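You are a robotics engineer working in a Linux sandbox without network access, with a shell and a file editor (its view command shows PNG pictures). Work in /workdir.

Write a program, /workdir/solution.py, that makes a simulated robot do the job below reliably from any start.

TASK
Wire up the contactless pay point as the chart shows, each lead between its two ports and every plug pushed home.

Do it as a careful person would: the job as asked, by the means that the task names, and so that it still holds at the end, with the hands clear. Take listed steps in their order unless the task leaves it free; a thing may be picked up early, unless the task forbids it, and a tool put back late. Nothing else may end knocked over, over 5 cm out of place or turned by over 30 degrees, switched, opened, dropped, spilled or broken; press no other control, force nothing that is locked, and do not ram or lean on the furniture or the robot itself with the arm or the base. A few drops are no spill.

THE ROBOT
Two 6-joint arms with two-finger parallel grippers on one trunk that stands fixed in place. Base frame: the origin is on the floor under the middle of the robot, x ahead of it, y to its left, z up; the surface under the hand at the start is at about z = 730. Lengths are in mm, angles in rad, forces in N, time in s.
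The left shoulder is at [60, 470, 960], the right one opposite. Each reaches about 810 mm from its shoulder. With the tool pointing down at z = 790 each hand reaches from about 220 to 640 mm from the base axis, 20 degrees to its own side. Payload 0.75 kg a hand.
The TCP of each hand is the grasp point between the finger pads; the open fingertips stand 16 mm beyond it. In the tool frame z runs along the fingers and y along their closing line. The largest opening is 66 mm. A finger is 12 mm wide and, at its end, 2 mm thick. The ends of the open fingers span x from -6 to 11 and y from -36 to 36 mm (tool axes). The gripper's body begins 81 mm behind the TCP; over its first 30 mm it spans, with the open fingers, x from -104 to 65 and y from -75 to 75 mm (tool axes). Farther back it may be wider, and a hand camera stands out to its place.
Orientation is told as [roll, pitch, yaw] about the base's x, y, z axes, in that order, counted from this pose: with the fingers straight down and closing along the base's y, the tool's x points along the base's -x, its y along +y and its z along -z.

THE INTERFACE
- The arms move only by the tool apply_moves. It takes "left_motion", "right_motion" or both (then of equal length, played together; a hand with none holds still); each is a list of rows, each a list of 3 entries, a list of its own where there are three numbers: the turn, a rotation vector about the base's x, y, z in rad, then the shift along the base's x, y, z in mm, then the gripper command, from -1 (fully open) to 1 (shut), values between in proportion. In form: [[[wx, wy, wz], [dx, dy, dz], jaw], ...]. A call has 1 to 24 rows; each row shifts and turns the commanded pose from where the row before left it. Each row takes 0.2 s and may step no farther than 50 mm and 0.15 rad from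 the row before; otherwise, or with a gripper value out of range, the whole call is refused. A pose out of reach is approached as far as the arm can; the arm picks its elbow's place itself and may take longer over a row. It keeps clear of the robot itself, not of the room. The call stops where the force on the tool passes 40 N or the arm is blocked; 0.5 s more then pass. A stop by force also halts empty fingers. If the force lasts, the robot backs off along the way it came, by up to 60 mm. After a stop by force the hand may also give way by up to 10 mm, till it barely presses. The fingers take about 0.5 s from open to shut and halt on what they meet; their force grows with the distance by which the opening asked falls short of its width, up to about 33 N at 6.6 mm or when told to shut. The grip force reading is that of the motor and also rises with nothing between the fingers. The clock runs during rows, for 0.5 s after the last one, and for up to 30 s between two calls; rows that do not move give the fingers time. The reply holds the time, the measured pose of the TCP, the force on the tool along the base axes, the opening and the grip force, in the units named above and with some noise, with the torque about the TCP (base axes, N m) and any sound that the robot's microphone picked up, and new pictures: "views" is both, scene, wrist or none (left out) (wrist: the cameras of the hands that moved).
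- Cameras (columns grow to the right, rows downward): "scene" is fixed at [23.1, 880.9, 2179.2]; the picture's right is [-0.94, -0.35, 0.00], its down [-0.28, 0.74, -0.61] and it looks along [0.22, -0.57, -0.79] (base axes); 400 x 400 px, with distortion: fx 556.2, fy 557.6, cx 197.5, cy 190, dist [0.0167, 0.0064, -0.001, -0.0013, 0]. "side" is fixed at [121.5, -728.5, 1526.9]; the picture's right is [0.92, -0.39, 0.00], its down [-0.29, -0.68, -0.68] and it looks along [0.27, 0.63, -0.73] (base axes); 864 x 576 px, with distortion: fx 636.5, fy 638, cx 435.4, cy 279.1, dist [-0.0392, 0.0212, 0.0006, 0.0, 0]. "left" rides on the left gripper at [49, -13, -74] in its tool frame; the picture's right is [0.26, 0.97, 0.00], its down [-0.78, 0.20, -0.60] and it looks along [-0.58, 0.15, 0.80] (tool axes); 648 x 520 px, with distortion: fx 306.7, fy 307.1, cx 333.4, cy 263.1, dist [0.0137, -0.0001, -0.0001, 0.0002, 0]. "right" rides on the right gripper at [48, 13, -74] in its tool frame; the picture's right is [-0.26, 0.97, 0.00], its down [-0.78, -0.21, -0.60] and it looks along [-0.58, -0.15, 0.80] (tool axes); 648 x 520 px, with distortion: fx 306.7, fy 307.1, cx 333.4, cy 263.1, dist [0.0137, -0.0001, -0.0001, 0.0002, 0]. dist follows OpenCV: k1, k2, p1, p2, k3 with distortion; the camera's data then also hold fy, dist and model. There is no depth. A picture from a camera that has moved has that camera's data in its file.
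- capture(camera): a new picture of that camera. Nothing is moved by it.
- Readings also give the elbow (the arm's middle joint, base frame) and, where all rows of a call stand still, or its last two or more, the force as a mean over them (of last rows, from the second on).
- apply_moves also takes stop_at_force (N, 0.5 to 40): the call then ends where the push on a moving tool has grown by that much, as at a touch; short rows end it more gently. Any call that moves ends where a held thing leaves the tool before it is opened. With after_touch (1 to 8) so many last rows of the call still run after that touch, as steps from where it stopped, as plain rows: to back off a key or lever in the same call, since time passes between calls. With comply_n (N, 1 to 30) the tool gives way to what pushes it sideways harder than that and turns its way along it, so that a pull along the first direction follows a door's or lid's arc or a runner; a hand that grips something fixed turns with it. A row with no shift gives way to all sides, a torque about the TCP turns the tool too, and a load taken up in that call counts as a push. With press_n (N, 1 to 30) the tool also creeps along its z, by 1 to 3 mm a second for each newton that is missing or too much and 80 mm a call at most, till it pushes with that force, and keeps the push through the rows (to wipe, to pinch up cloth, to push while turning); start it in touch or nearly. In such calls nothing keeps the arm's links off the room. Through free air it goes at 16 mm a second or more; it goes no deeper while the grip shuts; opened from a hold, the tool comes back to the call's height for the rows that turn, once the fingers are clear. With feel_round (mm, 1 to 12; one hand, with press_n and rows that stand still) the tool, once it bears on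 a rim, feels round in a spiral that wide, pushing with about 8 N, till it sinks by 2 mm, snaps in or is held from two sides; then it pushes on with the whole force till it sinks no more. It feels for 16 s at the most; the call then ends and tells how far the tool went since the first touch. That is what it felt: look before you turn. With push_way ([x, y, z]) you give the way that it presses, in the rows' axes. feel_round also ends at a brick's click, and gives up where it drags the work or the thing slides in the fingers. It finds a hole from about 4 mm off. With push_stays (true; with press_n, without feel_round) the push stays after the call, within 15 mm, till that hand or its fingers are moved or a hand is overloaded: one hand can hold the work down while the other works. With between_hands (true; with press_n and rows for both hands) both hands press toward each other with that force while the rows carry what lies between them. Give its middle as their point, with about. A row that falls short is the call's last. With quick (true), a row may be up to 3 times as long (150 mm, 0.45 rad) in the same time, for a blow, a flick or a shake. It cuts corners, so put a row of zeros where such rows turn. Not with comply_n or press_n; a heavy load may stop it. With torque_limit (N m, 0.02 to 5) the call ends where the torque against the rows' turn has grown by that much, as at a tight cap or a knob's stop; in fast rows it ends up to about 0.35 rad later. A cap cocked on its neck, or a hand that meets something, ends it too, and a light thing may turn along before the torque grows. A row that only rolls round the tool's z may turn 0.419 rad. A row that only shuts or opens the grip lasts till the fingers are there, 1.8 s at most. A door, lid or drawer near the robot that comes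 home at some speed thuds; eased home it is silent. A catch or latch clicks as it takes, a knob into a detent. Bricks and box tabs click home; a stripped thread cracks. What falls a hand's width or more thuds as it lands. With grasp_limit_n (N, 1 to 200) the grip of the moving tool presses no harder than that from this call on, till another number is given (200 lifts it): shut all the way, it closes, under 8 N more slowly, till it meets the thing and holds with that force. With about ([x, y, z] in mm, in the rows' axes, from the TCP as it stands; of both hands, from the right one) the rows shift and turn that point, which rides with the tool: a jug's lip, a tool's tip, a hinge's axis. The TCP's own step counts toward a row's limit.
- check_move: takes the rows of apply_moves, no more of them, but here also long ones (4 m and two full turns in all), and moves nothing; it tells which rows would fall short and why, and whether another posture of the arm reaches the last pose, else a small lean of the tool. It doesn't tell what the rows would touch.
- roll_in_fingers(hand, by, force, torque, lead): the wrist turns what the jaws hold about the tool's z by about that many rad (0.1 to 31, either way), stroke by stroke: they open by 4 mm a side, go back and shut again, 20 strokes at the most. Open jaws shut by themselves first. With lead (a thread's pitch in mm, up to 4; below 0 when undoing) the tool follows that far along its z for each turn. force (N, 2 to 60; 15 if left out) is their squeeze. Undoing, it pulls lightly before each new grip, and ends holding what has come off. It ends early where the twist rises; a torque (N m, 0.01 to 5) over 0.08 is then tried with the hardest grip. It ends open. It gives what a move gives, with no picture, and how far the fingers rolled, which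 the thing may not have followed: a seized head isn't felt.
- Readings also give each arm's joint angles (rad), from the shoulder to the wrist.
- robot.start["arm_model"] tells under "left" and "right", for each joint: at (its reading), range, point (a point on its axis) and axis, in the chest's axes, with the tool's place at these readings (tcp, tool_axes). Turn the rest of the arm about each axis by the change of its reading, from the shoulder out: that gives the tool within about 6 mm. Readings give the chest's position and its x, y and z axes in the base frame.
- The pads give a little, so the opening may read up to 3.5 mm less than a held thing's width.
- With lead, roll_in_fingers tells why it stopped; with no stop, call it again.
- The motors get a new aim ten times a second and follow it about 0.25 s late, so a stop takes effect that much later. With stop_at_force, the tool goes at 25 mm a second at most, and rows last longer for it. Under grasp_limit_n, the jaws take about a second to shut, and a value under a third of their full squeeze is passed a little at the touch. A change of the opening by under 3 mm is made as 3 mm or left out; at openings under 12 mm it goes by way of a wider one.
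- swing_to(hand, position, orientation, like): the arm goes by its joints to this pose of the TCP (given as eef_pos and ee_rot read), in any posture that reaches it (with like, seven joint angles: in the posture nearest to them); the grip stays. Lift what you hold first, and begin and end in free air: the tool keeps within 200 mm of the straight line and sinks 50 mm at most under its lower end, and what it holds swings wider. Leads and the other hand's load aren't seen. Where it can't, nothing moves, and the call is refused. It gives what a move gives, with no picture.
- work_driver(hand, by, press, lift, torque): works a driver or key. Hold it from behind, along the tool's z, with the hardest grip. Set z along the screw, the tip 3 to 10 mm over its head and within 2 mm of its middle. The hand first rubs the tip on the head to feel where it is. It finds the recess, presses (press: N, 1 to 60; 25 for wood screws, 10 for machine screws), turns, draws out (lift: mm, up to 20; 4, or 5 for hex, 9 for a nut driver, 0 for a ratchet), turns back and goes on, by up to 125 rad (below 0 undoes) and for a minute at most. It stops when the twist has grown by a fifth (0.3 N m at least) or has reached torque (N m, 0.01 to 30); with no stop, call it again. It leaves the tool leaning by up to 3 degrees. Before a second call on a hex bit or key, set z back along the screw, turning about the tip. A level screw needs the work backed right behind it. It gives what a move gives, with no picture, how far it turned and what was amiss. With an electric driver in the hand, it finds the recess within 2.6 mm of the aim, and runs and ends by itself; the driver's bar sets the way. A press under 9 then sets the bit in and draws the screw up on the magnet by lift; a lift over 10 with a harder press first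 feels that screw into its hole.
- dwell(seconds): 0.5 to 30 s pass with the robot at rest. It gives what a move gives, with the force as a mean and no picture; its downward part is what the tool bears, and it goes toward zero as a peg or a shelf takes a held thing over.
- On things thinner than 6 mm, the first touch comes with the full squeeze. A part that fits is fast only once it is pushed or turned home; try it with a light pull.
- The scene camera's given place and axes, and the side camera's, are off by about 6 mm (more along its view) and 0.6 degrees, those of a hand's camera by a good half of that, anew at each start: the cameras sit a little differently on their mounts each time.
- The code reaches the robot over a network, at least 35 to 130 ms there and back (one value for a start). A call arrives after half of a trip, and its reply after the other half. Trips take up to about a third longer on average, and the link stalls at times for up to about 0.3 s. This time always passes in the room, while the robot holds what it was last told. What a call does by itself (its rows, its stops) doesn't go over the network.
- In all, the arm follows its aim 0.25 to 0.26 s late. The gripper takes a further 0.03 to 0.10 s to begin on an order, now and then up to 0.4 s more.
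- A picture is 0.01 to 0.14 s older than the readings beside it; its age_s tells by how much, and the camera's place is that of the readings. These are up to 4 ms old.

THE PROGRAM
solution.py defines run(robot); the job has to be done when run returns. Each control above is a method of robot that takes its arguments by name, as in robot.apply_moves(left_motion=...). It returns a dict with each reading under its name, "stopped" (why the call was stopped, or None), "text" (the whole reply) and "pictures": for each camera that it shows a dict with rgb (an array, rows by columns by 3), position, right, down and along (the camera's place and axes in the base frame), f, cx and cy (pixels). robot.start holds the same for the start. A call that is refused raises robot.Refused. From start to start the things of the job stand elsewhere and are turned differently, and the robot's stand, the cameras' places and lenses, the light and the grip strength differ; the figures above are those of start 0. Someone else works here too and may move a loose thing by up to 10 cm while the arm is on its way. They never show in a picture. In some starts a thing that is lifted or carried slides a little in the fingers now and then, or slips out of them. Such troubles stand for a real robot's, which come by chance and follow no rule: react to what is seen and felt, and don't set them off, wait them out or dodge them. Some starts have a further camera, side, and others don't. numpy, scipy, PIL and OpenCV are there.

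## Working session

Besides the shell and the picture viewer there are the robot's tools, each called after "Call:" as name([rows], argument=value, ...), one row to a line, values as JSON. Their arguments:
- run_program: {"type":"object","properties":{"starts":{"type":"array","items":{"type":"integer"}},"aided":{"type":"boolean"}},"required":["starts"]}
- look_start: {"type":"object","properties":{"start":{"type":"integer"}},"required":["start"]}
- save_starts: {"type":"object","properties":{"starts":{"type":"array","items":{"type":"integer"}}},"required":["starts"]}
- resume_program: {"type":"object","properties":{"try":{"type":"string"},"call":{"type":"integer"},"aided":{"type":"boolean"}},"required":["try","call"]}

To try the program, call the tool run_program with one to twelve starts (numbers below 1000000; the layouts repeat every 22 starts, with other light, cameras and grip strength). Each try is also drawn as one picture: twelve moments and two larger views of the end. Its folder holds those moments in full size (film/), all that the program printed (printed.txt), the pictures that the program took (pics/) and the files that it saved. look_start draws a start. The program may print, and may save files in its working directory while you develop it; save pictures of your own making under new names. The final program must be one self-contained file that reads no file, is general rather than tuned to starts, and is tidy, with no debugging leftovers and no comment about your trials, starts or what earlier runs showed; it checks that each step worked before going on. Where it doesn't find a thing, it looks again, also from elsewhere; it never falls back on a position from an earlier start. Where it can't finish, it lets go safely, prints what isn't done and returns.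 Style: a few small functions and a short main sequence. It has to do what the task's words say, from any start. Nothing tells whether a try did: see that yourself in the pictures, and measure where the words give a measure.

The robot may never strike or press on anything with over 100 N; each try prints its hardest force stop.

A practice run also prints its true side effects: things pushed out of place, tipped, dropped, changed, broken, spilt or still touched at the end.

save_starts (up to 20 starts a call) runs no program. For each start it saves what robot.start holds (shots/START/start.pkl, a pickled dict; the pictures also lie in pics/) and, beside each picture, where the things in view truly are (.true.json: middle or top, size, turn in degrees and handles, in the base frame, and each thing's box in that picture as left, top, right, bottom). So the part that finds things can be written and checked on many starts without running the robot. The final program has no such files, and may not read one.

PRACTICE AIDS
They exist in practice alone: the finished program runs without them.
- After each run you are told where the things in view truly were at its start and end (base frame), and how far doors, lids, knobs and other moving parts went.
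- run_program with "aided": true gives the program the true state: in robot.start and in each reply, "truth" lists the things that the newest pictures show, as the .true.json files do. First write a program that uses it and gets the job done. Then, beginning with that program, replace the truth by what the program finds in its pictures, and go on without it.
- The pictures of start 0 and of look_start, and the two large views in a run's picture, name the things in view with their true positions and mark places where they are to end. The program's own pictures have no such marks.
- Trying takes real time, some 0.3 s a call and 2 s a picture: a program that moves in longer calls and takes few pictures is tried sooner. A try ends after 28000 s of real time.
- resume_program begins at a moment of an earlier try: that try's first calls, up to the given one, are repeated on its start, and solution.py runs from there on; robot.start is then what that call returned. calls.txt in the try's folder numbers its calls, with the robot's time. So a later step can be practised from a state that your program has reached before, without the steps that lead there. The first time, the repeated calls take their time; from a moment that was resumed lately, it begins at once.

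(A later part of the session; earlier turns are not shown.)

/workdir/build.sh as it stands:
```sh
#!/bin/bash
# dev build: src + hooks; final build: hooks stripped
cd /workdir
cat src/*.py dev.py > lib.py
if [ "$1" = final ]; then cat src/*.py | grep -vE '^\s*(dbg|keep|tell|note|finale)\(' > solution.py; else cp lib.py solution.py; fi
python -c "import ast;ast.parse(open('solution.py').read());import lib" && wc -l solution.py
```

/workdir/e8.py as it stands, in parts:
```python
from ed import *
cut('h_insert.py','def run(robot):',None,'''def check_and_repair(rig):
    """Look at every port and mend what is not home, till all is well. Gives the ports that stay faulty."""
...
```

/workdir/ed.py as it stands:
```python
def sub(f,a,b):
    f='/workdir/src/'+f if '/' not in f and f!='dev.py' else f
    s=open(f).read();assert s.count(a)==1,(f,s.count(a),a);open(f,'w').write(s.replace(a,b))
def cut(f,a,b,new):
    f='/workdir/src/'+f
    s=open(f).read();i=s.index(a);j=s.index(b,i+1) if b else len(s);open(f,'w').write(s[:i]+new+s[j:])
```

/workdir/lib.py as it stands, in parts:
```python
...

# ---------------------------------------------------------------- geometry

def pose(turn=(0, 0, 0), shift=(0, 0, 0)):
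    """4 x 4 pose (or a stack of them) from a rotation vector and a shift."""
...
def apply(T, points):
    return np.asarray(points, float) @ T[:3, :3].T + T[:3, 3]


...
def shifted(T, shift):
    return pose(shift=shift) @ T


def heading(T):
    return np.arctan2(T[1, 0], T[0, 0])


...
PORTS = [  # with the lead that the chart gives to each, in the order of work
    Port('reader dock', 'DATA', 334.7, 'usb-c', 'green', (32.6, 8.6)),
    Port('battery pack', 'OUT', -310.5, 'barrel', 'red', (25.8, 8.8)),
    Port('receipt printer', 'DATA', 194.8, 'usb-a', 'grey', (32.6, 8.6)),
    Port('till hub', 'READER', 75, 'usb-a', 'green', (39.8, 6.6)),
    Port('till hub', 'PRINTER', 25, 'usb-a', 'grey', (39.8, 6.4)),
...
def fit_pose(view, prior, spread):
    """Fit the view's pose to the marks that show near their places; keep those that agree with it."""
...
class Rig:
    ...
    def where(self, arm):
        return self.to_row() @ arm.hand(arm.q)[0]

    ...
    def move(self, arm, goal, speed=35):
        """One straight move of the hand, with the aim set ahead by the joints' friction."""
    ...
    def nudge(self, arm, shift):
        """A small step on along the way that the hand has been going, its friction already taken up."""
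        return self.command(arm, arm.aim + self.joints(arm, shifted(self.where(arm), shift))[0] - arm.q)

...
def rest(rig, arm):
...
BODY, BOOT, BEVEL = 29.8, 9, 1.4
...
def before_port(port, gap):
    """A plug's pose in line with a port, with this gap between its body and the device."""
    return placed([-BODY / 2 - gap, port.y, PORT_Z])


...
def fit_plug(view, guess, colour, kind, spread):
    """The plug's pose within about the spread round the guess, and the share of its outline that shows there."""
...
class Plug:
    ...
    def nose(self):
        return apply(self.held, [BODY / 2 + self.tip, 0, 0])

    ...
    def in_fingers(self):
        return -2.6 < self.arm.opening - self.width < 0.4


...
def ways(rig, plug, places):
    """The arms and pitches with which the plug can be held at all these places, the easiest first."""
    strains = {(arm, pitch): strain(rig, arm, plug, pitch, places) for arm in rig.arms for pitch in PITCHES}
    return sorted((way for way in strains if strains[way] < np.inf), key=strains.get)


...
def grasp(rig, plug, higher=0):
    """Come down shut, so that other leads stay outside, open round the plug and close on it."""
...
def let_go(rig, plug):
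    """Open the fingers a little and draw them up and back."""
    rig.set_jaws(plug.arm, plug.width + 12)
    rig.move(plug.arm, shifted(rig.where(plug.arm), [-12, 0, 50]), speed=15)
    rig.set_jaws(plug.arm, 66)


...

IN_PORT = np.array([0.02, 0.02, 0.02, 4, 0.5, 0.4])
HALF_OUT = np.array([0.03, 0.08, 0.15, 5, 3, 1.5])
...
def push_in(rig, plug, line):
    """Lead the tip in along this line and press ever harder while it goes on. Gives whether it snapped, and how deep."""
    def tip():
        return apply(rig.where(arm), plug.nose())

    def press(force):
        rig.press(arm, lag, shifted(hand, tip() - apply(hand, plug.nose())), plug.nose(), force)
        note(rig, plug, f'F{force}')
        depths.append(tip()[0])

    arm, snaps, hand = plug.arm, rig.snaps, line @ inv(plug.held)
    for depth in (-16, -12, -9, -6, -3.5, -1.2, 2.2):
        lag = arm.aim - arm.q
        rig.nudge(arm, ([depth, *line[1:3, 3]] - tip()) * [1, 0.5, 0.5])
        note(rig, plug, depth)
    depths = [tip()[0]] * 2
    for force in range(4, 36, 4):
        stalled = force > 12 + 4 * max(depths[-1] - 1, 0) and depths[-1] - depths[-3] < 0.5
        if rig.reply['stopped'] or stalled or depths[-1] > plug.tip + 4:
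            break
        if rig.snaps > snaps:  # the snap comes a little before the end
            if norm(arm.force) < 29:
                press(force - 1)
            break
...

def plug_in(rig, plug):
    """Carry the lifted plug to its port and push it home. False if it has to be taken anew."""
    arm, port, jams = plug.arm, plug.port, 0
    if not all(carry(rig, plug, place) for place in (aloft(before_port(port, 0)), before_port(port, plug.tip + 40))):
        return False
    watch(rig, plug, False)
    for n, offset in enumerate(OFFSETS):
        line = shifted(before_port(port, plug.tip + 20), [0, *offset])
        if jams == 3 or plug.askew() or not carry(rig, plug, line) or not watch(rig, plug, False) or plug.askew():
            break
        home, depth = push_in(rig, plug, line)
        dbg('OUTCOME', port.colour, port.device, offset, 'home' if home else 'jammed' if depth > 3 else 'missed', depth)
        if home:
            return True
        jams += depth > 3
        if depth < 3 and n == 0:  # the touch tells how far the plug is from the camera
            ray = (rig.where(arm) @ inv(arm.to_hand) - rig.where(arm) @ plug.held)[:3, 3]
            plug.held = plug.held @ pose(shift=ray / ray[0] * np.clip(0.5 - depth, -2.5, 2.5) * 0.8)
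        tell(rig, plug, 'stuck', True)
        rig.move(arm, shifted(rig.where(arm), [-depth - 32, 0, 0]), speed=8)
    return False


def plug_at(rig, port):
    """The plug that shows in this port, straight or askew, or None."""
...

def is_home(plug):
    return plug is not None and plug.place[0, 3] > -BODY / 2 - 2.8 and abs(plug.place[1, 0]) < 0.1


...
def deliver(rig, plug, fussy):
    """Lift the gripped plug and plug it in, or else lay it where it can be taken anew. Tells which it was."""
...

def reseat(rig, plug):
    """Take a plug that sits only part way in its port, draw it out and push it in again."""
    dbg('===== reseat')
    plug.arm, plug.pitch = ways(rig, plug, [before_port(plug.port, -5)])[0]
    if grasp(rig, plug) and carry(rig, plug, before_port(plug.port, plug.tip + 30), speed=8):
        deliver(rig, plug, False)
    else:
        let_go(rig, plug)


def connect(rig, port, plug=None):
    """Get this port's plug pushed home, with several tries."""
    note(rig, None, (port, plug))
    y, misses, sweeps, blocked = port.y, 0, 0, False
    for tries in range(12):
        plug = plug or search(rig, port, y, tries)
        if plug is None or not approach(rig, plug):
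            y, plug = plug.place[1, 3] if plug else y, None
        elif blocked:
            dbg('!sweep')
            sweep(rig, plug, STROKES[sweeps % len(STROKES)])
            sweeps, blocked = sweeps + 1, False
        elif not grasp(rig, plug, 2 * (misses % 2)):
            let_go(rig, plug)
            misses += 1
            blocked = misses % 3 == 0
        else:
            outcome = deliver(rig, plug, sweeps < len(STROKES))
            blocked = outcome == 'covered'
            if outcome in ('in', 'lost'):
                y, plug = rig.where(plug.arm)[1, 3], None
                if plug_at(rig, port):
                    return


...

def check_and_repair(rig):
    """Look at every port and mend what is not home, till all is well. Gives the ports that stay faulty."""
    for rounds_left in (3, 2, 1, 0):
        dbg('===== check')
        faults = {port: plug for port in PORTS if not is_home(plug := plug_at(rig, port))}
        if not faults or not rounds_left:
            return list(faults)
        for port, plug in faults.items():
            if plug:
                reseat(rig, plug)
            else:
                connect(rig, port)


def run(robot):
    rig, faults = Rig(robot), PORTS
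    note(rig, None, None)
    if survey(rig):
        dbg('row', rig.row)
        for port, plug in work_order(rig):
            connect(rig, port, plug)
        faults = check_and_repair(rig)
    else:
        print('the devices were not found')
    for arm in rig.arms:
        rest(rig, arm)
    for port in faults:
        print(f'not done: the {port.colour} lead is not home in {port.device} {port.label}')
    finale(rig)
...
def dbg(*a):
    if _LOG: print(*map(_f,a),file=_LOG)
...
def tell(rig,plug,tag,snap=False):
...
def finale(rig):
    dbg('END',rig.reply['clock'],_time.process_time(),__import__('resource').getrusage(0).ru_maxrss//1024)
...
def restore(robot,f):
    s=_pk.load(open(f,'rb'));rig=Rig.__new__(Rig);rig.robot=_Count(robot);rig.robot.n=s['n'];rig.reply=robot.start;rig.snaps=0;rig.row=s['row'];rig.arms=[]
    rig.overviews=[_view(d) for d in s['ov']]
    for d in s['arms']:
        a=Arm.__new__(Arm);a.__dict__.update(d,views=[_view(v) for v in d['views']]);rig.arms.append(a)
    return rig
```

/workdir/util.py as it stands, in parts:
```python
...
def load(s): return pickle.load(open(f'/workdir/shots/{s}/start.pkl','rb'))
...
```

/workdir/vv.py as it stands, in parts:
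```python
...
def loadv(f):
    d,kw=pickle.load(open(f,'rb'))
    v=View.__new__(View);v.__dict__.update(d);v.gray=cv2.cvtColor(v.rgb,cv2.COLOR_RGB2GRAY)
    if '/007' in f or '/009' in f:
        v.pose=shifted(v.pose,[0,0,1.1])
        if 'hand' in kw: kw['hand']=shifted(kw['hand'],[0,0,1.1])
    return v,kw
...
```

```bash
cd /workdir && ./build.sh >/dev/null; grep -v "^    -\|^  v.*watched" runs/023_start73/dev.txt | cut -c1-170 | head -120
```

```text
[0.5 -0.2 2.1 -0.0 1.1 0.6]
[0.3 -0.5 2.1 -3.0 0.6 0.5]
##### port 7 call 396
!flipped [0.3 -0.5 2.1 -3.0 0.6 0.5]
===== red till hub (-120, -249, 11) ('right', 0.54) 
  v001 hover
down [-0.2 -0.0 0.5 -0.8 0.3 0.0] [-5.8 -4.9 7.7]
grip red barrel 0.80 0.11 0.21 10.80 11.80
  v003 gripped
watch 0.73 0.74 [0.1 0.0 -0.3 -0.1 -0.4 0.0] [0.0 1.1 -0.4 -1.0 -0.3 0.7] 1
watch 0.74 0.75 [0.1 0.1 0.1 -0.1 0.0 0.0] [-0.0 2.3 -0.2 -1.3 0.4 1.0] 1
watch 0.77 0.75 [0.3 0.1 0.2 -0.1 0.1 0.1] [-0.0 2.1 -0.4 -1.1 0.3 0.9] 1
    2.20 [0.7 0.9 -0.6] [-0.6 0.1 0.1] [-7.6 -10.2 2.4] 5  
    F4 [2.0 -0.3 -1.0] [-0.4 0.3 -0.2] [-7.5 -4.7 2.6] 18  
    F8 [2.4 -0.4 -1.0] [-0.3 0.3 -0.2] [-14.1 -7.2 4.1] 35  
    F12 [6.8 -0.5 -0.6] [0.5 -0.1 -0.4] [-9.7 2.3 0.3] 48  
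    F16 [9.8 -0.4 -0.4] [0.1 -0.2 0.4] [-19.4 -7.2 -0.9] 66 ['heard: snap'] 
    F19 [10.0 -0.1 -0.6] [0.1 0.1 -0.2] [-26.9 -11.4 2.1] 73  
    relax [9.8 -0.5 -0.1] [-0.1 0.4 -0.2] [-8.1 -10.9 3.6] 1  
OUTCOME red till hub (0, 0) home 10.01
  v007 seated
seated red till hub 0.82 0.93 0.82 [-0.6 0.1 -0.4 0.2 -0.4 -0.1]
===== check
  v008 seated
seated green reader dock 0.97 0.98 0.97 [-0.9 0.2 0.1 -0.5 -0.2 0.1]
  v009 seated
seated red battery pack 0.98 0.93 0.98 [1.2 -0.7 0.1 -0.7 0.3 0.2]
  v010 seated
seated grey receipt printer 1.00 1.00 1.00 [-0.6 0.3 -0.0 -0.2 0.2 0.2]
  v011 seated
seated green till hub 1.00 1.00 1.00 [0.5 0.6 -0.3 0.5 0.5 -0.1]
  v012 seated
seated grey till hub 0.98 1.00 0.98 [0.1 -0.7 4.4 -3.4 -1.9 -0.1]
  v013 seated
seated yellow router 0.97 0.98 0.97 [0.8 -0.3 -0.1 -0.6 -0.2 0.2]
  v014 seated
seated yellow till hub 0.85 0.91 0.85 [-0.1 0.1 0.4 -11.1 -0.6 -0.4]
  v015 seated
seated red till hub 0.91 0.98 0.91 [-0.7 0.0 -0.4 0.3 -0.6 -0.1]
===== reseat
down [0.1 0.3 0.3 0.2 0.6 -1.2] [0.2 0.5 -3.5]
grip grey usb-a 0.94 -0.24 0.95 15.90 17
  v017 gripped
!short 32.77
===== reseat
!reach out of reach, approached as far as the arm can: row 4 (row 4: the arm would meet the other arm; short by 14.0 mm and 0.017 rad) right_eef_pos: [424.5, -37.9, 80
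!reach out of reach, approached as far as the arm can: row 1 (row 1: the arm would meet the other arm; short by 20.0 mm and 0.017 rad) right_eef_pos: [424.6, -37.8, 80
!reach out of reach, approached as far as the arm can: row 1 (row 1: the arm would meet the other arm; short by 20.0 mm and 0.017 rad) right_eef_pos: [424.6, -37.9, 80
!reach out of reach, approached as far as the arm can: row 1 (row 1: the arm would meet the other arm; short by 20.0 mm and 0.017 rad) right_eef_pos: [424.6, -38.0, 80
!reach out of reach, approached as far as the arm can: row 1 (row 1: the arm would meet the other arm; short by 19.0 mm and 0.017 rad) right_eef_pos: [424.7, -37.9, 80
!reach out of reach, approached as far as the arm can: row 1 (row 1: the arm would meet the other arm; short by 20.0 mm and 0.017 rad) right_eef_pos: [424.7, -37.9, 80
!reach out of reach, approached as far as the arm can: row 1 (row 1: the arm would meet the other arm; short by 20.0 mm and 0.017 rad) right_eef_pos: [424.7, -38.0, 80
!reach out of reach, approached as far as the arm can: row 1 (row 1: the arm would meet the other arm; short by 19.0 mm and 0.017 rad) right_eef_pos: [424.7, -38.1, 80
!reach out of reach, approached as far as the arm can: row 1 (row 1: the arm would meet the other arm; short by 9.0 mm and 0.017 rad) right_eef_pos: [424.6, -38.2, 808
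!reach out of reach, approached as far as the arm can: row 1 (row 1: the arm would meet the other arm; short by 25.0 mm and 0.017 rad) right_eef_pos: [424.6, -38.3, 80
!reach out of reach, approached as far as the arm can: row 1 (row 1: the arm would meet the other arm; short by 24.0 mm and 0.017 rad) right_eef_pos: [424.6, -38.3, 80
!reach out of reach, approached as far as the arm can: row 1 (row 1: the arm would meet the other arm; short by 24.0 mm and 0.017 rad) right_eef_pos: [424.6, -38.3, 80
!reach out of reach, approached as far as the arm can: row 1 (row 1: the arm would meet the other arm; short by 24.0 mm and 0.017 rad) right_eef_pos: [424.6, -38.3, 80
!reach out of reach, approached as far as the arm can: row 1 (row 1: the arm would meet the other arm; short by 24.0 mm and 0.017 rad) right_eef_pos: [424.6, -38.4, 80
!reach out of reach, approached as far as the arm can: row 1 (row 1: the arm would meet the other arm; short by 24.0 mm and 0.017 rad) right_eef_pos: [424.6, -38.4, 80
!reach out of reach, approached as far as the arm can: row 1 (row 1: the arm would meet the other arm; short by 24.0 mm and 0.017 rad) right_eef_pos: [424.5, -38.5, 80
down [0.2 2.5 0.9 5.2 30.4 37.8] [-3.0 9.3 0.0]
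grip yellow rj45 0.73 -3.82 -37.85 0.00 15
  v019 gripped
!reach out of reach, approached as far as the arm can: row 1 (row 1: the arm would meet the other arm; short by 12.0 mm and 0.0 rad) right_eef_pos: [424.5, -38.6, 808.
===== check
  v020 seated
seated green reader dock 0.95 0.97 0.95 [-0.4 -0.3 0.2 -0.5 0.1 0.1]
  v021 seated
seated red battery pack 0.98 0.95 0.98 [1.3 -0.6 0.2 -1.1 0.1 0.2]
  v022 seated
seated grey receipt printer 1.00 1.00 1.00 [-0.9 0.3 -0.2 -0.3 0.2 0.2]
  v023 seated
seated green till hub 1.00 1.00 1.00 [0.2 0.5 -0.4 0.1 0.2 -0.0]
  v024 seated
seated grey till hub 0.90 0.94 0.90 [-0.8 0.6 -0.7 -2.1 0.3 0.2]
  v025 seated
seated yellow router 0.93 0.91 0.93 [0.8 -0.2 -0.1 -0.5 -0.3 0.1]
  v026 seated
seated yellow till hub 0.87 0.91 0.87 [0.2 -0.3 0.5 -10.9 -0.7 -0.3]
  v027 seated
seated red till hub 0.93 1.00 0.93 [-0.8 0.1 -0.6 0.4 -0.4 -0.1]
===== reseat
!reach out of reach, approached as far as the arm can: row 1 (row 1: the arm would meet the other arm; short by 14.0 mm and 0.017 rad) right_eef_pos: [457.6, -83.4, 79
!reach out of reach, approached as far as the arm can: row 1 (row 1: the arm would meet the other arm; short by 25.0 mm and 0.017 rad) right_eef_pos: [457.5, -83.7, 79
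!reach out of reach, approached as far as the arm can: row 1 (row 1: the arm would meet the other arm; short by 9.0 mm and 0.017 rad) right_eef_pos: [457.0, -84.3, 789
!reach out of reach, approached as far as the arm can: row 1 (row 1: the arm would meet the other arm; short by 29.0 mm and 0.035 rad) right_eef_pos: [457.0, -84.4, 78
down [-1.1 0.5 3.3 9.4 38.1 42.1] [-8.4 18.1 15.8]
grip yellow rj45 0.51 -11.04 -42.56 0.00 15
  v029 gripped
===== check
  v030 seated
seated green reader dock 0.98 1.00 0.98 [-0.8 -0.2 0.1 -0.3 -0.3 0.2]
  v031 seated
seated red battery pack 0.87 0.90 0.87 [1.3 -0.7 -0.2 -0.7 0.3 0.2]
  v032 seated
seated grey receipt printer 0.98 1.00 0.98 [-0.8 0.3 -0.1 -0.4 0.3 0.1]
  v033 seated
seated green till hub 1.00 1.00 1.00 [0.3 0.6 -0.4 0.2 0.3 -0.1]
  v034 seated
seated grey till hub 0.90 0.96 0.90 [-0.5 1.4 -0.7 -2.0 0.2 0.0]
  v035 seated
seated yellow router 0.97 0.97 0.97 [0.7 -0.3 -0.2 -0.1 -0.3 0.2]
  v036 seated
seated yellow till hub 0.89 0.91 0.89 [0.5 -0.2 0.8 -10.9 -0.5 -0.4]
  v037 seated
seated red till hub 0.91 1.00 0.91 [-0.9 0.1 -0.5 0.4 -0.4 -0.1]
===== reseat
!reach out of reach, approached as far as the arm can: row 1 (row 1: the arm would meet the other arm; short by 15.0 mm and 0.017 rad) right_eef_pos: [458.1, -84.2, 79
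!reach out of reach, approached as far as the arm can: row 1 (row 1: the arm would meet the other arm; short by 23.0 mm and 0.017 rad) right_eef_pos: [458.1, -84.4, 79
!reach out of reach, approached as far as the arm can: row 1 (row 1: the arm would meet the other arm; short by 8.0 mm and 0.017 rad) right_eef_pos: [457.5, -85.0, 789
!reach out of reach, approached as far as the arm can: row 1 (row 1: the arm would meet the other arm; short by 28.0 mm and 0.035 rad) right_eef_pos: [457.4, -85.3, 78
down [-1.0 1.2 3.9 4.3 36.2 40.6] [-7.5 16.9 16.4]
grip yellow rj45 0.63 -5.47 -40.95 0.00 15
  v039 gripped
!reach out of reach, approached as far as the arm can: row 5 (row 5: the arm would meet the other arm; short by 7.0 mm and 0.0 rad) right_eef_pos: [442.9, -62.5, 797.7
===== check
  v040 seated
seated green reader dock 0.98 1.00 0.98 [-0.9 0.2 0.1 0.0 0.2 0.2]
  v041 seated
```

```bash
cd /workdir && cat > t50.py <<'EOF'
from vv import *
res=[];ims=[]
for d in sorted(glob.glob('runs/02[013]*')):
    for f in sorted(glob.glob(d+'/v*_seated.pkl')):
        v,kw=loadv(f)
        if kw['q']<.3: continue
        port=min(PORTS,key=lambda p:abs(p.y-kw['place'][1,3]));g=before_port(port,1);r=[]
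        fits=lambda:[fit_plug(v,g,port.colour,port.kind,s) for s in (IN_PORT,np.array([0.02,0.03,0.06,4,1.2,0.4]))]
        a=fits();p0=v.pose.copy();fit_pose(v,p0,np.repeat([0.004,1.],3));b=fits()
        res.append((f[5:],PORTS.index(port),len(v.points),[(T[0,3]+BODY/2,q,np.degrees(heading(T))) for T,q in a+b]))
pickle.dump(res,open('tmp/seat.pkl','wb'))
EOF
python t50.py; cat > t51.py <<'EOF'
import pickle,numpy as np
res=pickle.load(open('tmp/seat.pkl','rb'))
good=[r for r in res if 'start73' not in r[0] and min(x[0] for x in r[3])>-4]
X=np.array([[x[0] for x in r[3]] for r in good]);P=np.array([r[1] for r in good])
print(len(X),X.mean(0).round(2),X.std(0).round(2),(X<-1.3).sum(0),(X>1.3).sum(0))
for p in range(8): print(p,X[P==p].mean(0).round(2),X[P==p].std(0).round(2))
for r in res:
    if max(abs(x[0]) for x in r[3])>1.5 and r[3][0][0]>-8: print(r[0][:-11],r[1],r[2],' | '.join(f'{x:.1f} {q:.2f} {y:.0f}' for x,q,y in r[3]))
EOF
python t51.py
```

```text
316 [-0.11 -0.13 -0.11 -0.12] [0.84 0.53 0.84 0.54] [2 3 3 5] [2 2 3 3]
0 [ 0.15 -0.17  0.17 -0.13] [1.95 0.37 1.9  0.34]
1 [-0.59 -0.61 -0.65 -0.7 ] [0.3  0.33 0.21 0.25]
2 [-0.3  -0.28 -0.36 -0.32] [0.32 0.36 0.29 0.34]
3 [0.25 0.28 0.23 0.27] [0.62 0.72 0.66 0.72]
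4 [-0.26 -0.27 -0.32 -0.33] [0.48 0.52 0.45 0.48]
5 [-0.38 -0.34 -0.35 -0.31] [0.27 0.28 0.24 0.25]
6 [0.23 0.31 0.35 0.43] [0.4  0.41 0.41 0.42]
7 [0.02 0.07 0.08 0.14] [0.34 0.36 0.32 0.33]
020_start59/v066 3 6 -1.6 0.97 4 | -1.7 1.00 4 | -1.6 0.97 4 | -1.6 1.00 4
020_start59/v079 3 6 -1.4 0.97 3 | -1.5 0.97 4 | -1.6 0.97 3 | -1.6 0.97 4
020_start62/v088 0 4 12.2 0.26 0 | -0.9 0.95 13 | 11.9 0.23 0 | -0.9 0.93 13
021_start65/v031 4 16 -1.1 0.79 0 | -1.0 0.79 -0 | -1.5 0.76 -0 | -1.4 0.80 1
021_start65/v072 1 5 -1.2 0.97 0 | -1.6 1.00 1 | -1.2 0.93 0 | -1.5 0.98 1
021_start73/v078 4 12 -3.5 0.92 4 | -3.6 1.00 5 | -3.5 0.94 4 | -3.6 1.00 5
021_start78/v038 3 10 1.1 0.73 1 | 1.9 0.84 2 | 0.9 0.75 1 | 1.6 0.86 1
021_start78/v072 3 9 1.0 0.79 1 | 1.8 0.96 1 | 1.7 1.00 1 | 1.7 0.98 1
023_start73/v012 4 12 -3.4 0.98 4 | -3.5 1.00 5 | -3.4 1.00 4 | -3.5 1.00 5
023_start73/v024 4 12 -2.1 0.90 -1 | -2.1 0.90 -1 | -2.3 0.91 -1 | -2.3 0.91 -1
023_start73/v034 4 12 -2.0 0.90 -1 | -1.7 0.93 -1 | -1.9 0.86 -1 | -1.6 0.94 -1
023_start73/v044 4 12 -2.8 0.96 -1 | -2.8 0.89 -1 | -2.7 0.91 -0 | -2.6 0.88 -1
```

```bash
cd /workdir && cat > e9.py <<'EOF'
from ed import *
sub('h_insert.py',"IN_PORT = np.array([0.02, 0.02, 0.02, 4, 0.5, 0.4])","IN_PORT = np.array([0.02, 0.03, 0.06, 4, 1.2, 0.4])")
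sub('h_insert.py',"""    for depth in (-16, -12, -9, -6, -3.5, -1.2, 2.2):
        lag = arm.aim - arm.q
        rig.nudge(arm, ([depth, *line[1:3, 3]] - tip()) * [1, 0.5, 0.5])
""","""    for depth in (-16, -12, -9, -6, -3.5, -1.2, 2.2):
        lag = arm.aim - arm.q
        if tip()[0] < max(depth, -1):
            rig.nudge(arm, ([depth, *line[1:3, 3]] - tip()) * [1, 0.5, 0.5])
""".replace("max(depth, -1)","depth"))
sub('h_insert.py',"def plug_in(",'''def back_out(rig, plug):
    """Draw the plug straight back from the port. False if it sticks there."""
    hand = rig.where(plug.arm)
    rig.move(plug.arm, shifted(hand, [-apply(hand, plug.nose())[0] - 32, 0, 0]), speed=8)
    return apply(rig.where(plug.arm), plug.nose())[0] < 0


def plug_in(''')
sub('h_insert.py','''"""Carry the lifted plug to its port and push it home. False if it has to be taken anew."""''','''"""Carry the lifted plug to its port and push it in. False if it has to be taken anew."""''')
sub('h_insert.py',"""        if home:
            return True
        jams += depth > 3
""","""        tell(rig, plug, 'stuck', True) if not home else 0
        if home or not plug.in_fingers() or not back_out(rig, plug):
            return True
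        jams += depth > 3
""".replace("tell(rig, plug, 'stuck', True) if not home else 0","tell(rig, plug, 'stuck', True) if not home else 0"))
sub('h_insert.py',"""        tell(rig, plug, 'stuck', True)
        rig.move(arm, shifted(rig.where(arm), [-depth - 32, 0, 0]), speed=8)
""","")
cut('h_insert.py',"def is_home(","# ------",'''def is_home(plug, leeway):
    return plug is not None and plug.place[0, 3] > -BODY / 2 - leeway and abs(heading(plug.place)) < 0.1


''')
cut('h_insert.py',"def reseat(","def connect(",'''def reseat(rig, plug):
    """Take a plug that sits only part way in its port and push it on; if it stays short, put it in anew."""
    dbg('===== reseat')
    plug.arm, plug.pitch = ways(rig, plug, [before_port(plug.port, 1)])[0]
    if grasp(rig, plug):
        home, depth = push_in(rig, plug, before_port(plug.port, 0))
        dbg('OUTCOME', plug.port.colour, plug.port.device, 'home' if home else 'nosnap', depth)
        if not home and depth < plug.tip - 2.5 and back_out(rig, plug):
            deliver(rig, plug, False)
            return
    let_go(rig, plug)


''')
cut('h_insert.py',"def check_and_repair(","def run(",'''def check_and_repair(rig):
    """Look at every port and mend what is not home, till all is well. Gives the ports that stay faulty."""
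    leeway = dict.fromkeys(PORTS, 1.4)
    for rounds_left in (4, 3, 2, 1, 0):
        dbg('===== check')
        faults = []
        for port in PORTS:
            plug = plug_at(rig, port)
            if not is_home(plug, leeway[port]):
                faults.append(port)
                if rounds_left and plug:
                    reseat(rig, plug)
                    leeway[port] += 0.4  # the picture may mislead by a little
                elif rounds_left:
                    connect(rig, port)
        if not faults:
            break
    return faults


''')
EOF
python e9.py && ./build.sh && sed -n 1,75p src/h_insert.py && cp lib.py solution.py && cat >> solution.py <<'EOF'

def run(robot):
    rig=restore(robot,'/workdir/runs/021_start73/state7_396.pkl')
    connect(rig,PORTS[7])
    dbg(check_and_repair(rig))
    # false alarms: push plugs that are home
    for i in (0,1,5):
        reseat(rig,plug_at(rig,PORTS[i]));plug_at(rig,PORTS[i])
    for a in rig.arms: rest(rig,a)
    finale(rig)
EOF
```

```text
1290 solution.py
# ---------------------------------------------------------------- plugging in

IN_PORT = np.array([0.02, 0.03, 0.06, 4, 1.2, 0.4])
HALF_OUT = np.array([0.03, 0.08, 0.15, 5, 3, 1.5])
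OFFSETS = [(0, 0), (0, 0), (0, 1.6), (0, -1.6), (1.8, 0), (-1.8, 0), (0, 3.2), (0, -3.2)]  # sideways and up, in turn


def push_in(rig, plug, line):
    """Lead the tip in along this line and press ever harder while it goes on. Gives whether it snapped, and how deep."""
    def tip():
        return apply(rig.where(arm), plug.nose())

    def press(force):
        rig.press(arm, lag, shifted(hand, tip() - apply(hand, plug.nose())), plug.nose(), force)
        note(rig, plug, f'F{force}')
        depths.append(tip()[0])

    arm, snaps, hand = plug.arm, rig.snaps, line @ inv(plug.held)
    for depth in (-16, -12, -9, -6, -3.5, -1.2, 2.2):
        lag = arm.aim - arm.q
        if tip()[0] < depth:
            rig.nudge(arm, ([depth, *line[1:3, 3]] - tip()) * [1, 0.5, 0.5])
        note(rig, plug, depth)
    depths = [tip()[0]] * 2
    for force in range(4, 36, 4):
        stalled = force > 12 + 4 * max(depths[-1] - 1, 0) and depths[-1] - depths[-3] < 0.5
        if rig.reply['stopped'] or stalled or depths[-1] > plug.tip + 4:
            break
        if rig.snaps > snaps:  # the snap comes a little before the end
            if norm(arm.force) < 29:
                press(force - 1)
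            break
        press(force)
    if not rig.reply['stopped']:
        rig.press(arm, lag - arm.slack, rig.where(arm), plug.nose(), 0)
        arm.slack = np.zeros(6)
    note(rig, plug, 'relax')
    return rig.snaps > snaps, depths[-1]


def back_out(rig, plug):
    """Draw the plug straight back from the port. False if it sticks there."""
    hand = rig.where(plug.arm)
    rig.move(plug.arm, shifted(hand, [-apply(hand, plug.nose())[0] - 32, 0, 0]), speed=8)
    return apply(rig.where(plug.arm), plug.nose())[0] < 0


def plug_in(rig, plug):
    """Carry the lifted plug to its port and push it in. False if it has to be taken anew."""
    arm, port, jams = plug.arm, plug.port, 0
    if not all(carry(rig, plug, place) for place in (aloft(before_port(port, 0)), before_port(port, plug.tip + 40))):
        return False
    watch(rig, plug, False)
    for n, offset in enumerate(OFFSETS):
        line = shifted(before_port(port, plug.tip + 20), [0, *offset])
        if jams == 3 or plug.askew() or not carry(rig, plug, line) or not watch(rig, plug, False) or plug.askew():
            break
        home, depth = push_in(rig, plug, line)
        dbg('OUTCOME', port.colour, port.device, offset, 'home' if home else 'jammed' if depth > 3 else 'missed', depth)
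        tell(rig, plug, 'stuck', True) if not home else 0
        if home or not plug.in_fingers() or not back_out(rig, plug):
            return True
        jams += depth > 3
        if depth < 3 and n == 0:  # the touch tells how far the plug is from the camera
            ray = (rig.where(arm) @ inv(arm.to_hand) - rig.where(arm) @ plug.held)[:3, 3]
            plug.held = plug.held @ pose(shift=ray / ray[0] * np.clip(0.5 - depth, -2.5, 2.5) * 0.8)
    return False


def plug_at(rig, port):
    """The plug that shows in this port, straight or askew, or None."""
    plug = Plug(port, before_port(port, 1))
    arm, pitch = ways(rig, plug, [plug.place])[0]
    make_way(rig, arm)
    for x, aside, z in ((-65, 0, 75), (-55, 12, 90)):
```

Call:
resume_program(try="021_start73", call=396)

```text
start 73: the program ran to its end; ended at 838 s after 236 calls; force stops 1, the hardest at 40 N; side effects: none; picture: runs/024_start73/film.png
truly, at the start (base frame, mm): green lead middle [299.0, 365.0, 732.0]; green plug middle [416.0, 420.0, 734.0], turned -92.0 degrees; green plug middle [414.0, 304.0, 735.0], turned -92.0 degrees; grey lead middle [295.0, -19.0, 732.0]; grey plug middle [375.0, 87.0, 735.0], turned -62.0 degrees; grey plug middle [424.0, -18.0, 735.0], turned -67.0 degrees; yellow lead middle [294.0, -33.0, 734.0]; yellow plug middle [403.0, 40.0, 736.0], turned -81.0 degrees; yellow plug middle [421.0, -75.0, 736.0], turned -83.0 degrees; red lead middle [304.0, -317.0, 733.0]; red plug middle [371.0, -205.0, 736.0], turned -57.0 degrees; red plug middle [434.0, -303.0, 736.0], turned -57.0 degrees; wiring chart middle [742.0, 40.0, 903.0], turned -92.0 degrees
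truly, at the end (base frame, mm): green lead middle [374.0, 250.0, 750.0]; green plug middle [473.0, 380.0, 766.0], turned -90.0 degrees; green plug middle [474.0, 120.0, 766.0], turned -91.0 degrees; grey lead middle [362.0, 152.0, 748.0]; grey plug middle [474.0, 240.0, 766.0], turned -90.0 degrees; grey plug middle [474.0, 70.0, 767.0], turned -90.0 degrees; yellow lead middle [362.0, -64.0, 746.0]; yellow plug middle [476.0, 20.0, 766.0], turned -90.0 degrees; yellow plug middle [476.0, -140.0, 766.0], turned -90.0 degrees; red lead middle [369.0, -147.0, 749.0]; red plug middle [475.0, -30.0, 766.0], turned -90.0 degrees; red plug middle [475.0, -265.0, 766.0], turned -90.0 degrees; column middle [355.0, -435.0, 743.0], turned -90.0 degrees; bell foot middle [440.0, -475.0, 738.0], turned -90.0 degrees; sea disc middle [350.0, -515.0, 736.0], turned -90.0 degrees; boat hull middle [260.0, -572.0, 743.0], turned -90.0 degrees
```

```bash
cd /workdir && ./build.sh >/dev/null; sed -n '/===== check/,$p' runs/024_start73/dev.txt | grep -v "^    -\|^  v\|^    2.2" | cut -c1-140 | grep -v "^seated.* 0\.[89]. \[.* -\?0\.[0-9] [^ ]* [^ ]*\]$" | head -80
```

```text
===== check
seated red battery pack 0.92 0.87 0.92 [0.9 -1.1 -0.0 -1.1 0.2 0.2]
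seated grey receipt printer 1.00 1.00 1.00 [-0.9 0.2 -0.1 -0.3 0.1 0.2]
seated green till hub 1.00 1.00 1.00 [0.5 0.8 -0.4 -0.0 0.5 -0.1]
seated grey till hub 1.00 0.98 1.00 [0.1 -0.9 4.8 -3.6 -1.8 -0.1]
===== reseat
down [0.0 -0.2 0.2 0.6 0.3 0.3] [1.1 -1.5 -4.5]
grip grey usb-a 0.97 -0.85 -0.80 15.90 17
    F4 [6.3 -0.0 -0.3] [-0.1 0.2 0.8] [0.1 -6.2 -0.1] 22  
    F8 [6.4 -0.1 -0.3] [-0.1 0.2 0.6] [-4.3 -5.1 0.2] 35  
    F12 [7.4 -0.3 -0.3] [-0.2 0.1 0.1] [-8.6 -4.3 -0.7] 48  
    F16 [8.5 -0.1 -0.1] [-0.1 -0.0 -0.2] [-15.3 -0.1 -0.7] 61  
    F20 [9.0 -0.1 0.5] [-0.2 -0.1 -0.3] [-22.0 4.5 -0.0] 73  
    F24 [9.4 -0.3 1.4] [-0.1 -0.1 -0.4] [-28.6 9.8 -2.4] 76  
    F28 [13.7 -0.1 3.8] [-0.4 -0.5 -0.3] [-30.8 13.8 -7.4] 76  
    relax [13.4 -0.1 3.8] [-0.4 -0.5 -0.2] [-1.9 1.6 1.7] 1  
OUTCOME grey till hub nosnap 13.67
seated yellow till hub 0.90 0.94 0.90 [-0.2 -1.3 0.4 -11.6 -0.7 -0.4]
===== reseat
down [0.1 0.1 0.2 -0.3 1.1 -0.1] [-6.3 8.8 3.2]
grip yellow rj45 0.94 0.06 0.13 14.00 15
    F4 [4.3 -0.3 -2.4] [-0.1 -0.1 0.4] [-5.3 -1.5 5.8] 18  
    F8 [4.3 -0.2 -2.4] [-0.0 -0.1 0.3] [-15.5 9.4 4.8] 34  
    F12 [6.3 0.1 -2.2] [0.2 -0.1 -0.2] [-16.9 8.3 2.9] 49  
    F16 [6.5 0.1 -2.4] [0.2 -0.1 -0.1] [-22.4 8.3 3.5] 67  
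    F20 [7.2 -0.5 -2.4] [0.0 -0.3 -0.1] [-26.2 10.5 5.1] 70  
    F24 [6.9 -0.4 -2.1] [0.2 -0.3 0.1] [-33.3 19.6 5.1] 0  stopped in row 3 (left hand): the force on the tool passed its limit a
    relax [6.9 -0.4 -2.1] [0.2 -0.3 0.1] [-33.3 19.6 5.1] 0  stopped in row 3 (left hand): the force on the tool passed its limit a
OUTCOME yellow till hub nosnap 6.91
watch 0.73 0.85 [0.6 -1.3 0.8 -0.0 -0.2 -0.2] [-0.0 -6.8 0.1 0.5 0.0 -1.4] 3
watch 0.78 0.88 [0.1 -1.4 -0.1 -0.4 0.0 -0.1] [-0.2 -4.6 -0.6 0.0 0.1 -0.8] 2
watch 0.80 0.87 [0.3 -1.2 -0.1 -0.2 -0.0 -0.1] [-0.1 -4.9 -0.6 0.2 0.2 -0.9] 2
    F4 [2.5 0.5 -0.8] [0.0 -0.1 0.3] [-8.4 6.6 1.8] 18  
    F8 [3.4 0.6 -0.8] [0.3 -0.2 -0.0] [-11.2 5.2 0.8] 35  
    F12 [6.2 0.4 -0.8] [0.4 -0.2 -0.3] [-13.1 2.9 0.2] 50  
    F16 [8.4 0.3 -0.7] [0.4 -0.2 -0.4] [-23.0 10.2 1.8] 67  
    F20 [10.6 0.1 -0.5] [0.2 -0.3 -0.4] [-25.9 12.3 1.8] 71  
    F24 [13.1 -0.2 -0.3] [0.1 -0.3 -0.5] [-31.1 18.4 0.9] 72 ['heard: snap'] 
    relax [12.8 -0.1 -0.1] [-0.0 -0.2 -0.3] [-0.7 -1.0 1.4] 4  
OUTCOME yellow till hub (0, 0) home 13.09
seated red till hub 0.78 0.94 0.78 [-0.4 0.3 -0.3 0.0 -0.6 -0.1]
===== check
seated green reader dock 1.00 1.00 1.00 [-0.9 0.5 0.2 -0.1 -0.2 0.2]
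seated red battery pack 0.97 0.95 0.97 [1.2 -0.9 -0.3 -1.3 0.2 0.2]
seated grey receipt printer 1.00 1.00 1.00 [-0.8 0.1 -0.1 -0.5 0.4 0.2]
seated green till hub 1.00 1.00 1.00 [0.5 0.8 -0.4 0.1 0.4 -0.2]
[]
seated green reader dock 1.00 1.00 1.00 [-0.7 0.4 0.0 -0.5 -0.0 0.2]
===== reseat
down [-0.1 0.1 -0.0 -0.9 -0.2 -0.3] [6.9 -1.8 -5.4]
grip green usb-c 0.96 0.96 0.22 13.00 14
    F4 [5.9 0.3 -0.1] [0.2 0.0 0.2] [4.2 -1.8 -1.7] 11  
    F8 [6.0 0.2 -0.2] [-0.2 -0.0 0.3] [-2.2 -1.9 -0.4] 16  
    F12 [6.0 0.2 -0.0] [-0.1 -0.1 0.2] [-4.5 -2.3 -2.2] 22  
    F16 [6.1 0.2 -0.1] [-0.1 -0.1 0.1] [-10.3 -1.8 -3.8] 27  
    F20 [6.4 0.0 0.1] [-0.1 -0.2 0.1] [-12.6 -2.6 -2.2] 33  
    F24 [6.4 -0.0 0.1] [-0.2 -0.2 -0.1] [-19.7 -0.8 -2.3] 39  
    F28 [6.6 -0.0 0.1] [-0.2 -0.3 -0.1] [-21.9 -1.7 -2.5] 44  
    F32 [7.1 0.2 0.3] [-0.2 -0.4 -0.1] [-26.4 -1.4 -2.6] 50  
    relax [7.3 0.5 0.6] [-0.3 -0.4 -0.0] [-4.4 0.8 2.5] 0  
OUTCOME green reader dock nosnap 7.10
seated red battery pack 0.92 0.95 0.92 [1.4 -1.0 -0.1 -1.1 0.3 0.2]
===== reseat
down [0.1 -0.0 0.1 -0.3 0.4 -0.2] [6.7 3.9 -5.1]
grip red barrel 0.85 0.59 0.06 10.80 11.80
    F4 [8.7 0.5 0.5] [-0.0 -0.0 -0.1] [4.1 4.0 -1.2] 10  
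    F8 [8.8 0.5 0.4] [0.1 0.2 0.4] [-2.0 3.0 -0.0] 16  
    F12 [8.9 0.5 0.5] [0.2 -0.0 -0.1] [-5.1 3.6 -1.6] 23  
    F16 [9.0 0.5 0.4] [0.1 -0.0 -0.0] [-8.3 3.8 -1.9] 30  
    F20 [9.1 0.5 0.5] [0.1 -0.0 -0.0] [-14.9 2.0 -2.2] 37  
    F24 [9.2 0.5 0.5] [0.2 -0.0 0.0] [-18.9 1.5 -2.3] 44  
    F28 [9.4 0.5 0.6] [0.2 -0.1 -0.3] [-23.9 2.0 -3.3] 51  
    F32 [9.6 0.6 0.8] [0.2 -0.2 -0.1] [-27.3 1.6 -1.6] 58  
    relax [9.4 0.1 1.1] [0.1 -0.2 -0.1] [0.0 1.1 3.7] 1  
OUTCOME red battery pack nosnap 9.61
===== reseat
down [-0.1 0.1 -0.4 0.5 -0.3 0.9] [-0.1 -0.1 -4.9]
grip yellow rj45 1.00 -0.41 -1.24 13.80 15
    F4 [12.5 -0.3 0.2] [-0.1 0.2 -0.1] [-1.0 3.4 -3.7] 18  
    F8 [12.5 -0.3 0.2] [-0.1 0.2 -0.1] [-4.6 2.8 -4.6] 28  
```

```bash
cd /workdir && sed -i 's/dict.fromkeys(PORTS, 1.4)/dict.fromkeys(PORTS, 1.2)/' src/h_insert.py && ./build.sh && mkdir -p bak/025 && cp -r src dev.py bak/025/
```

```text
1290 solution.py
```

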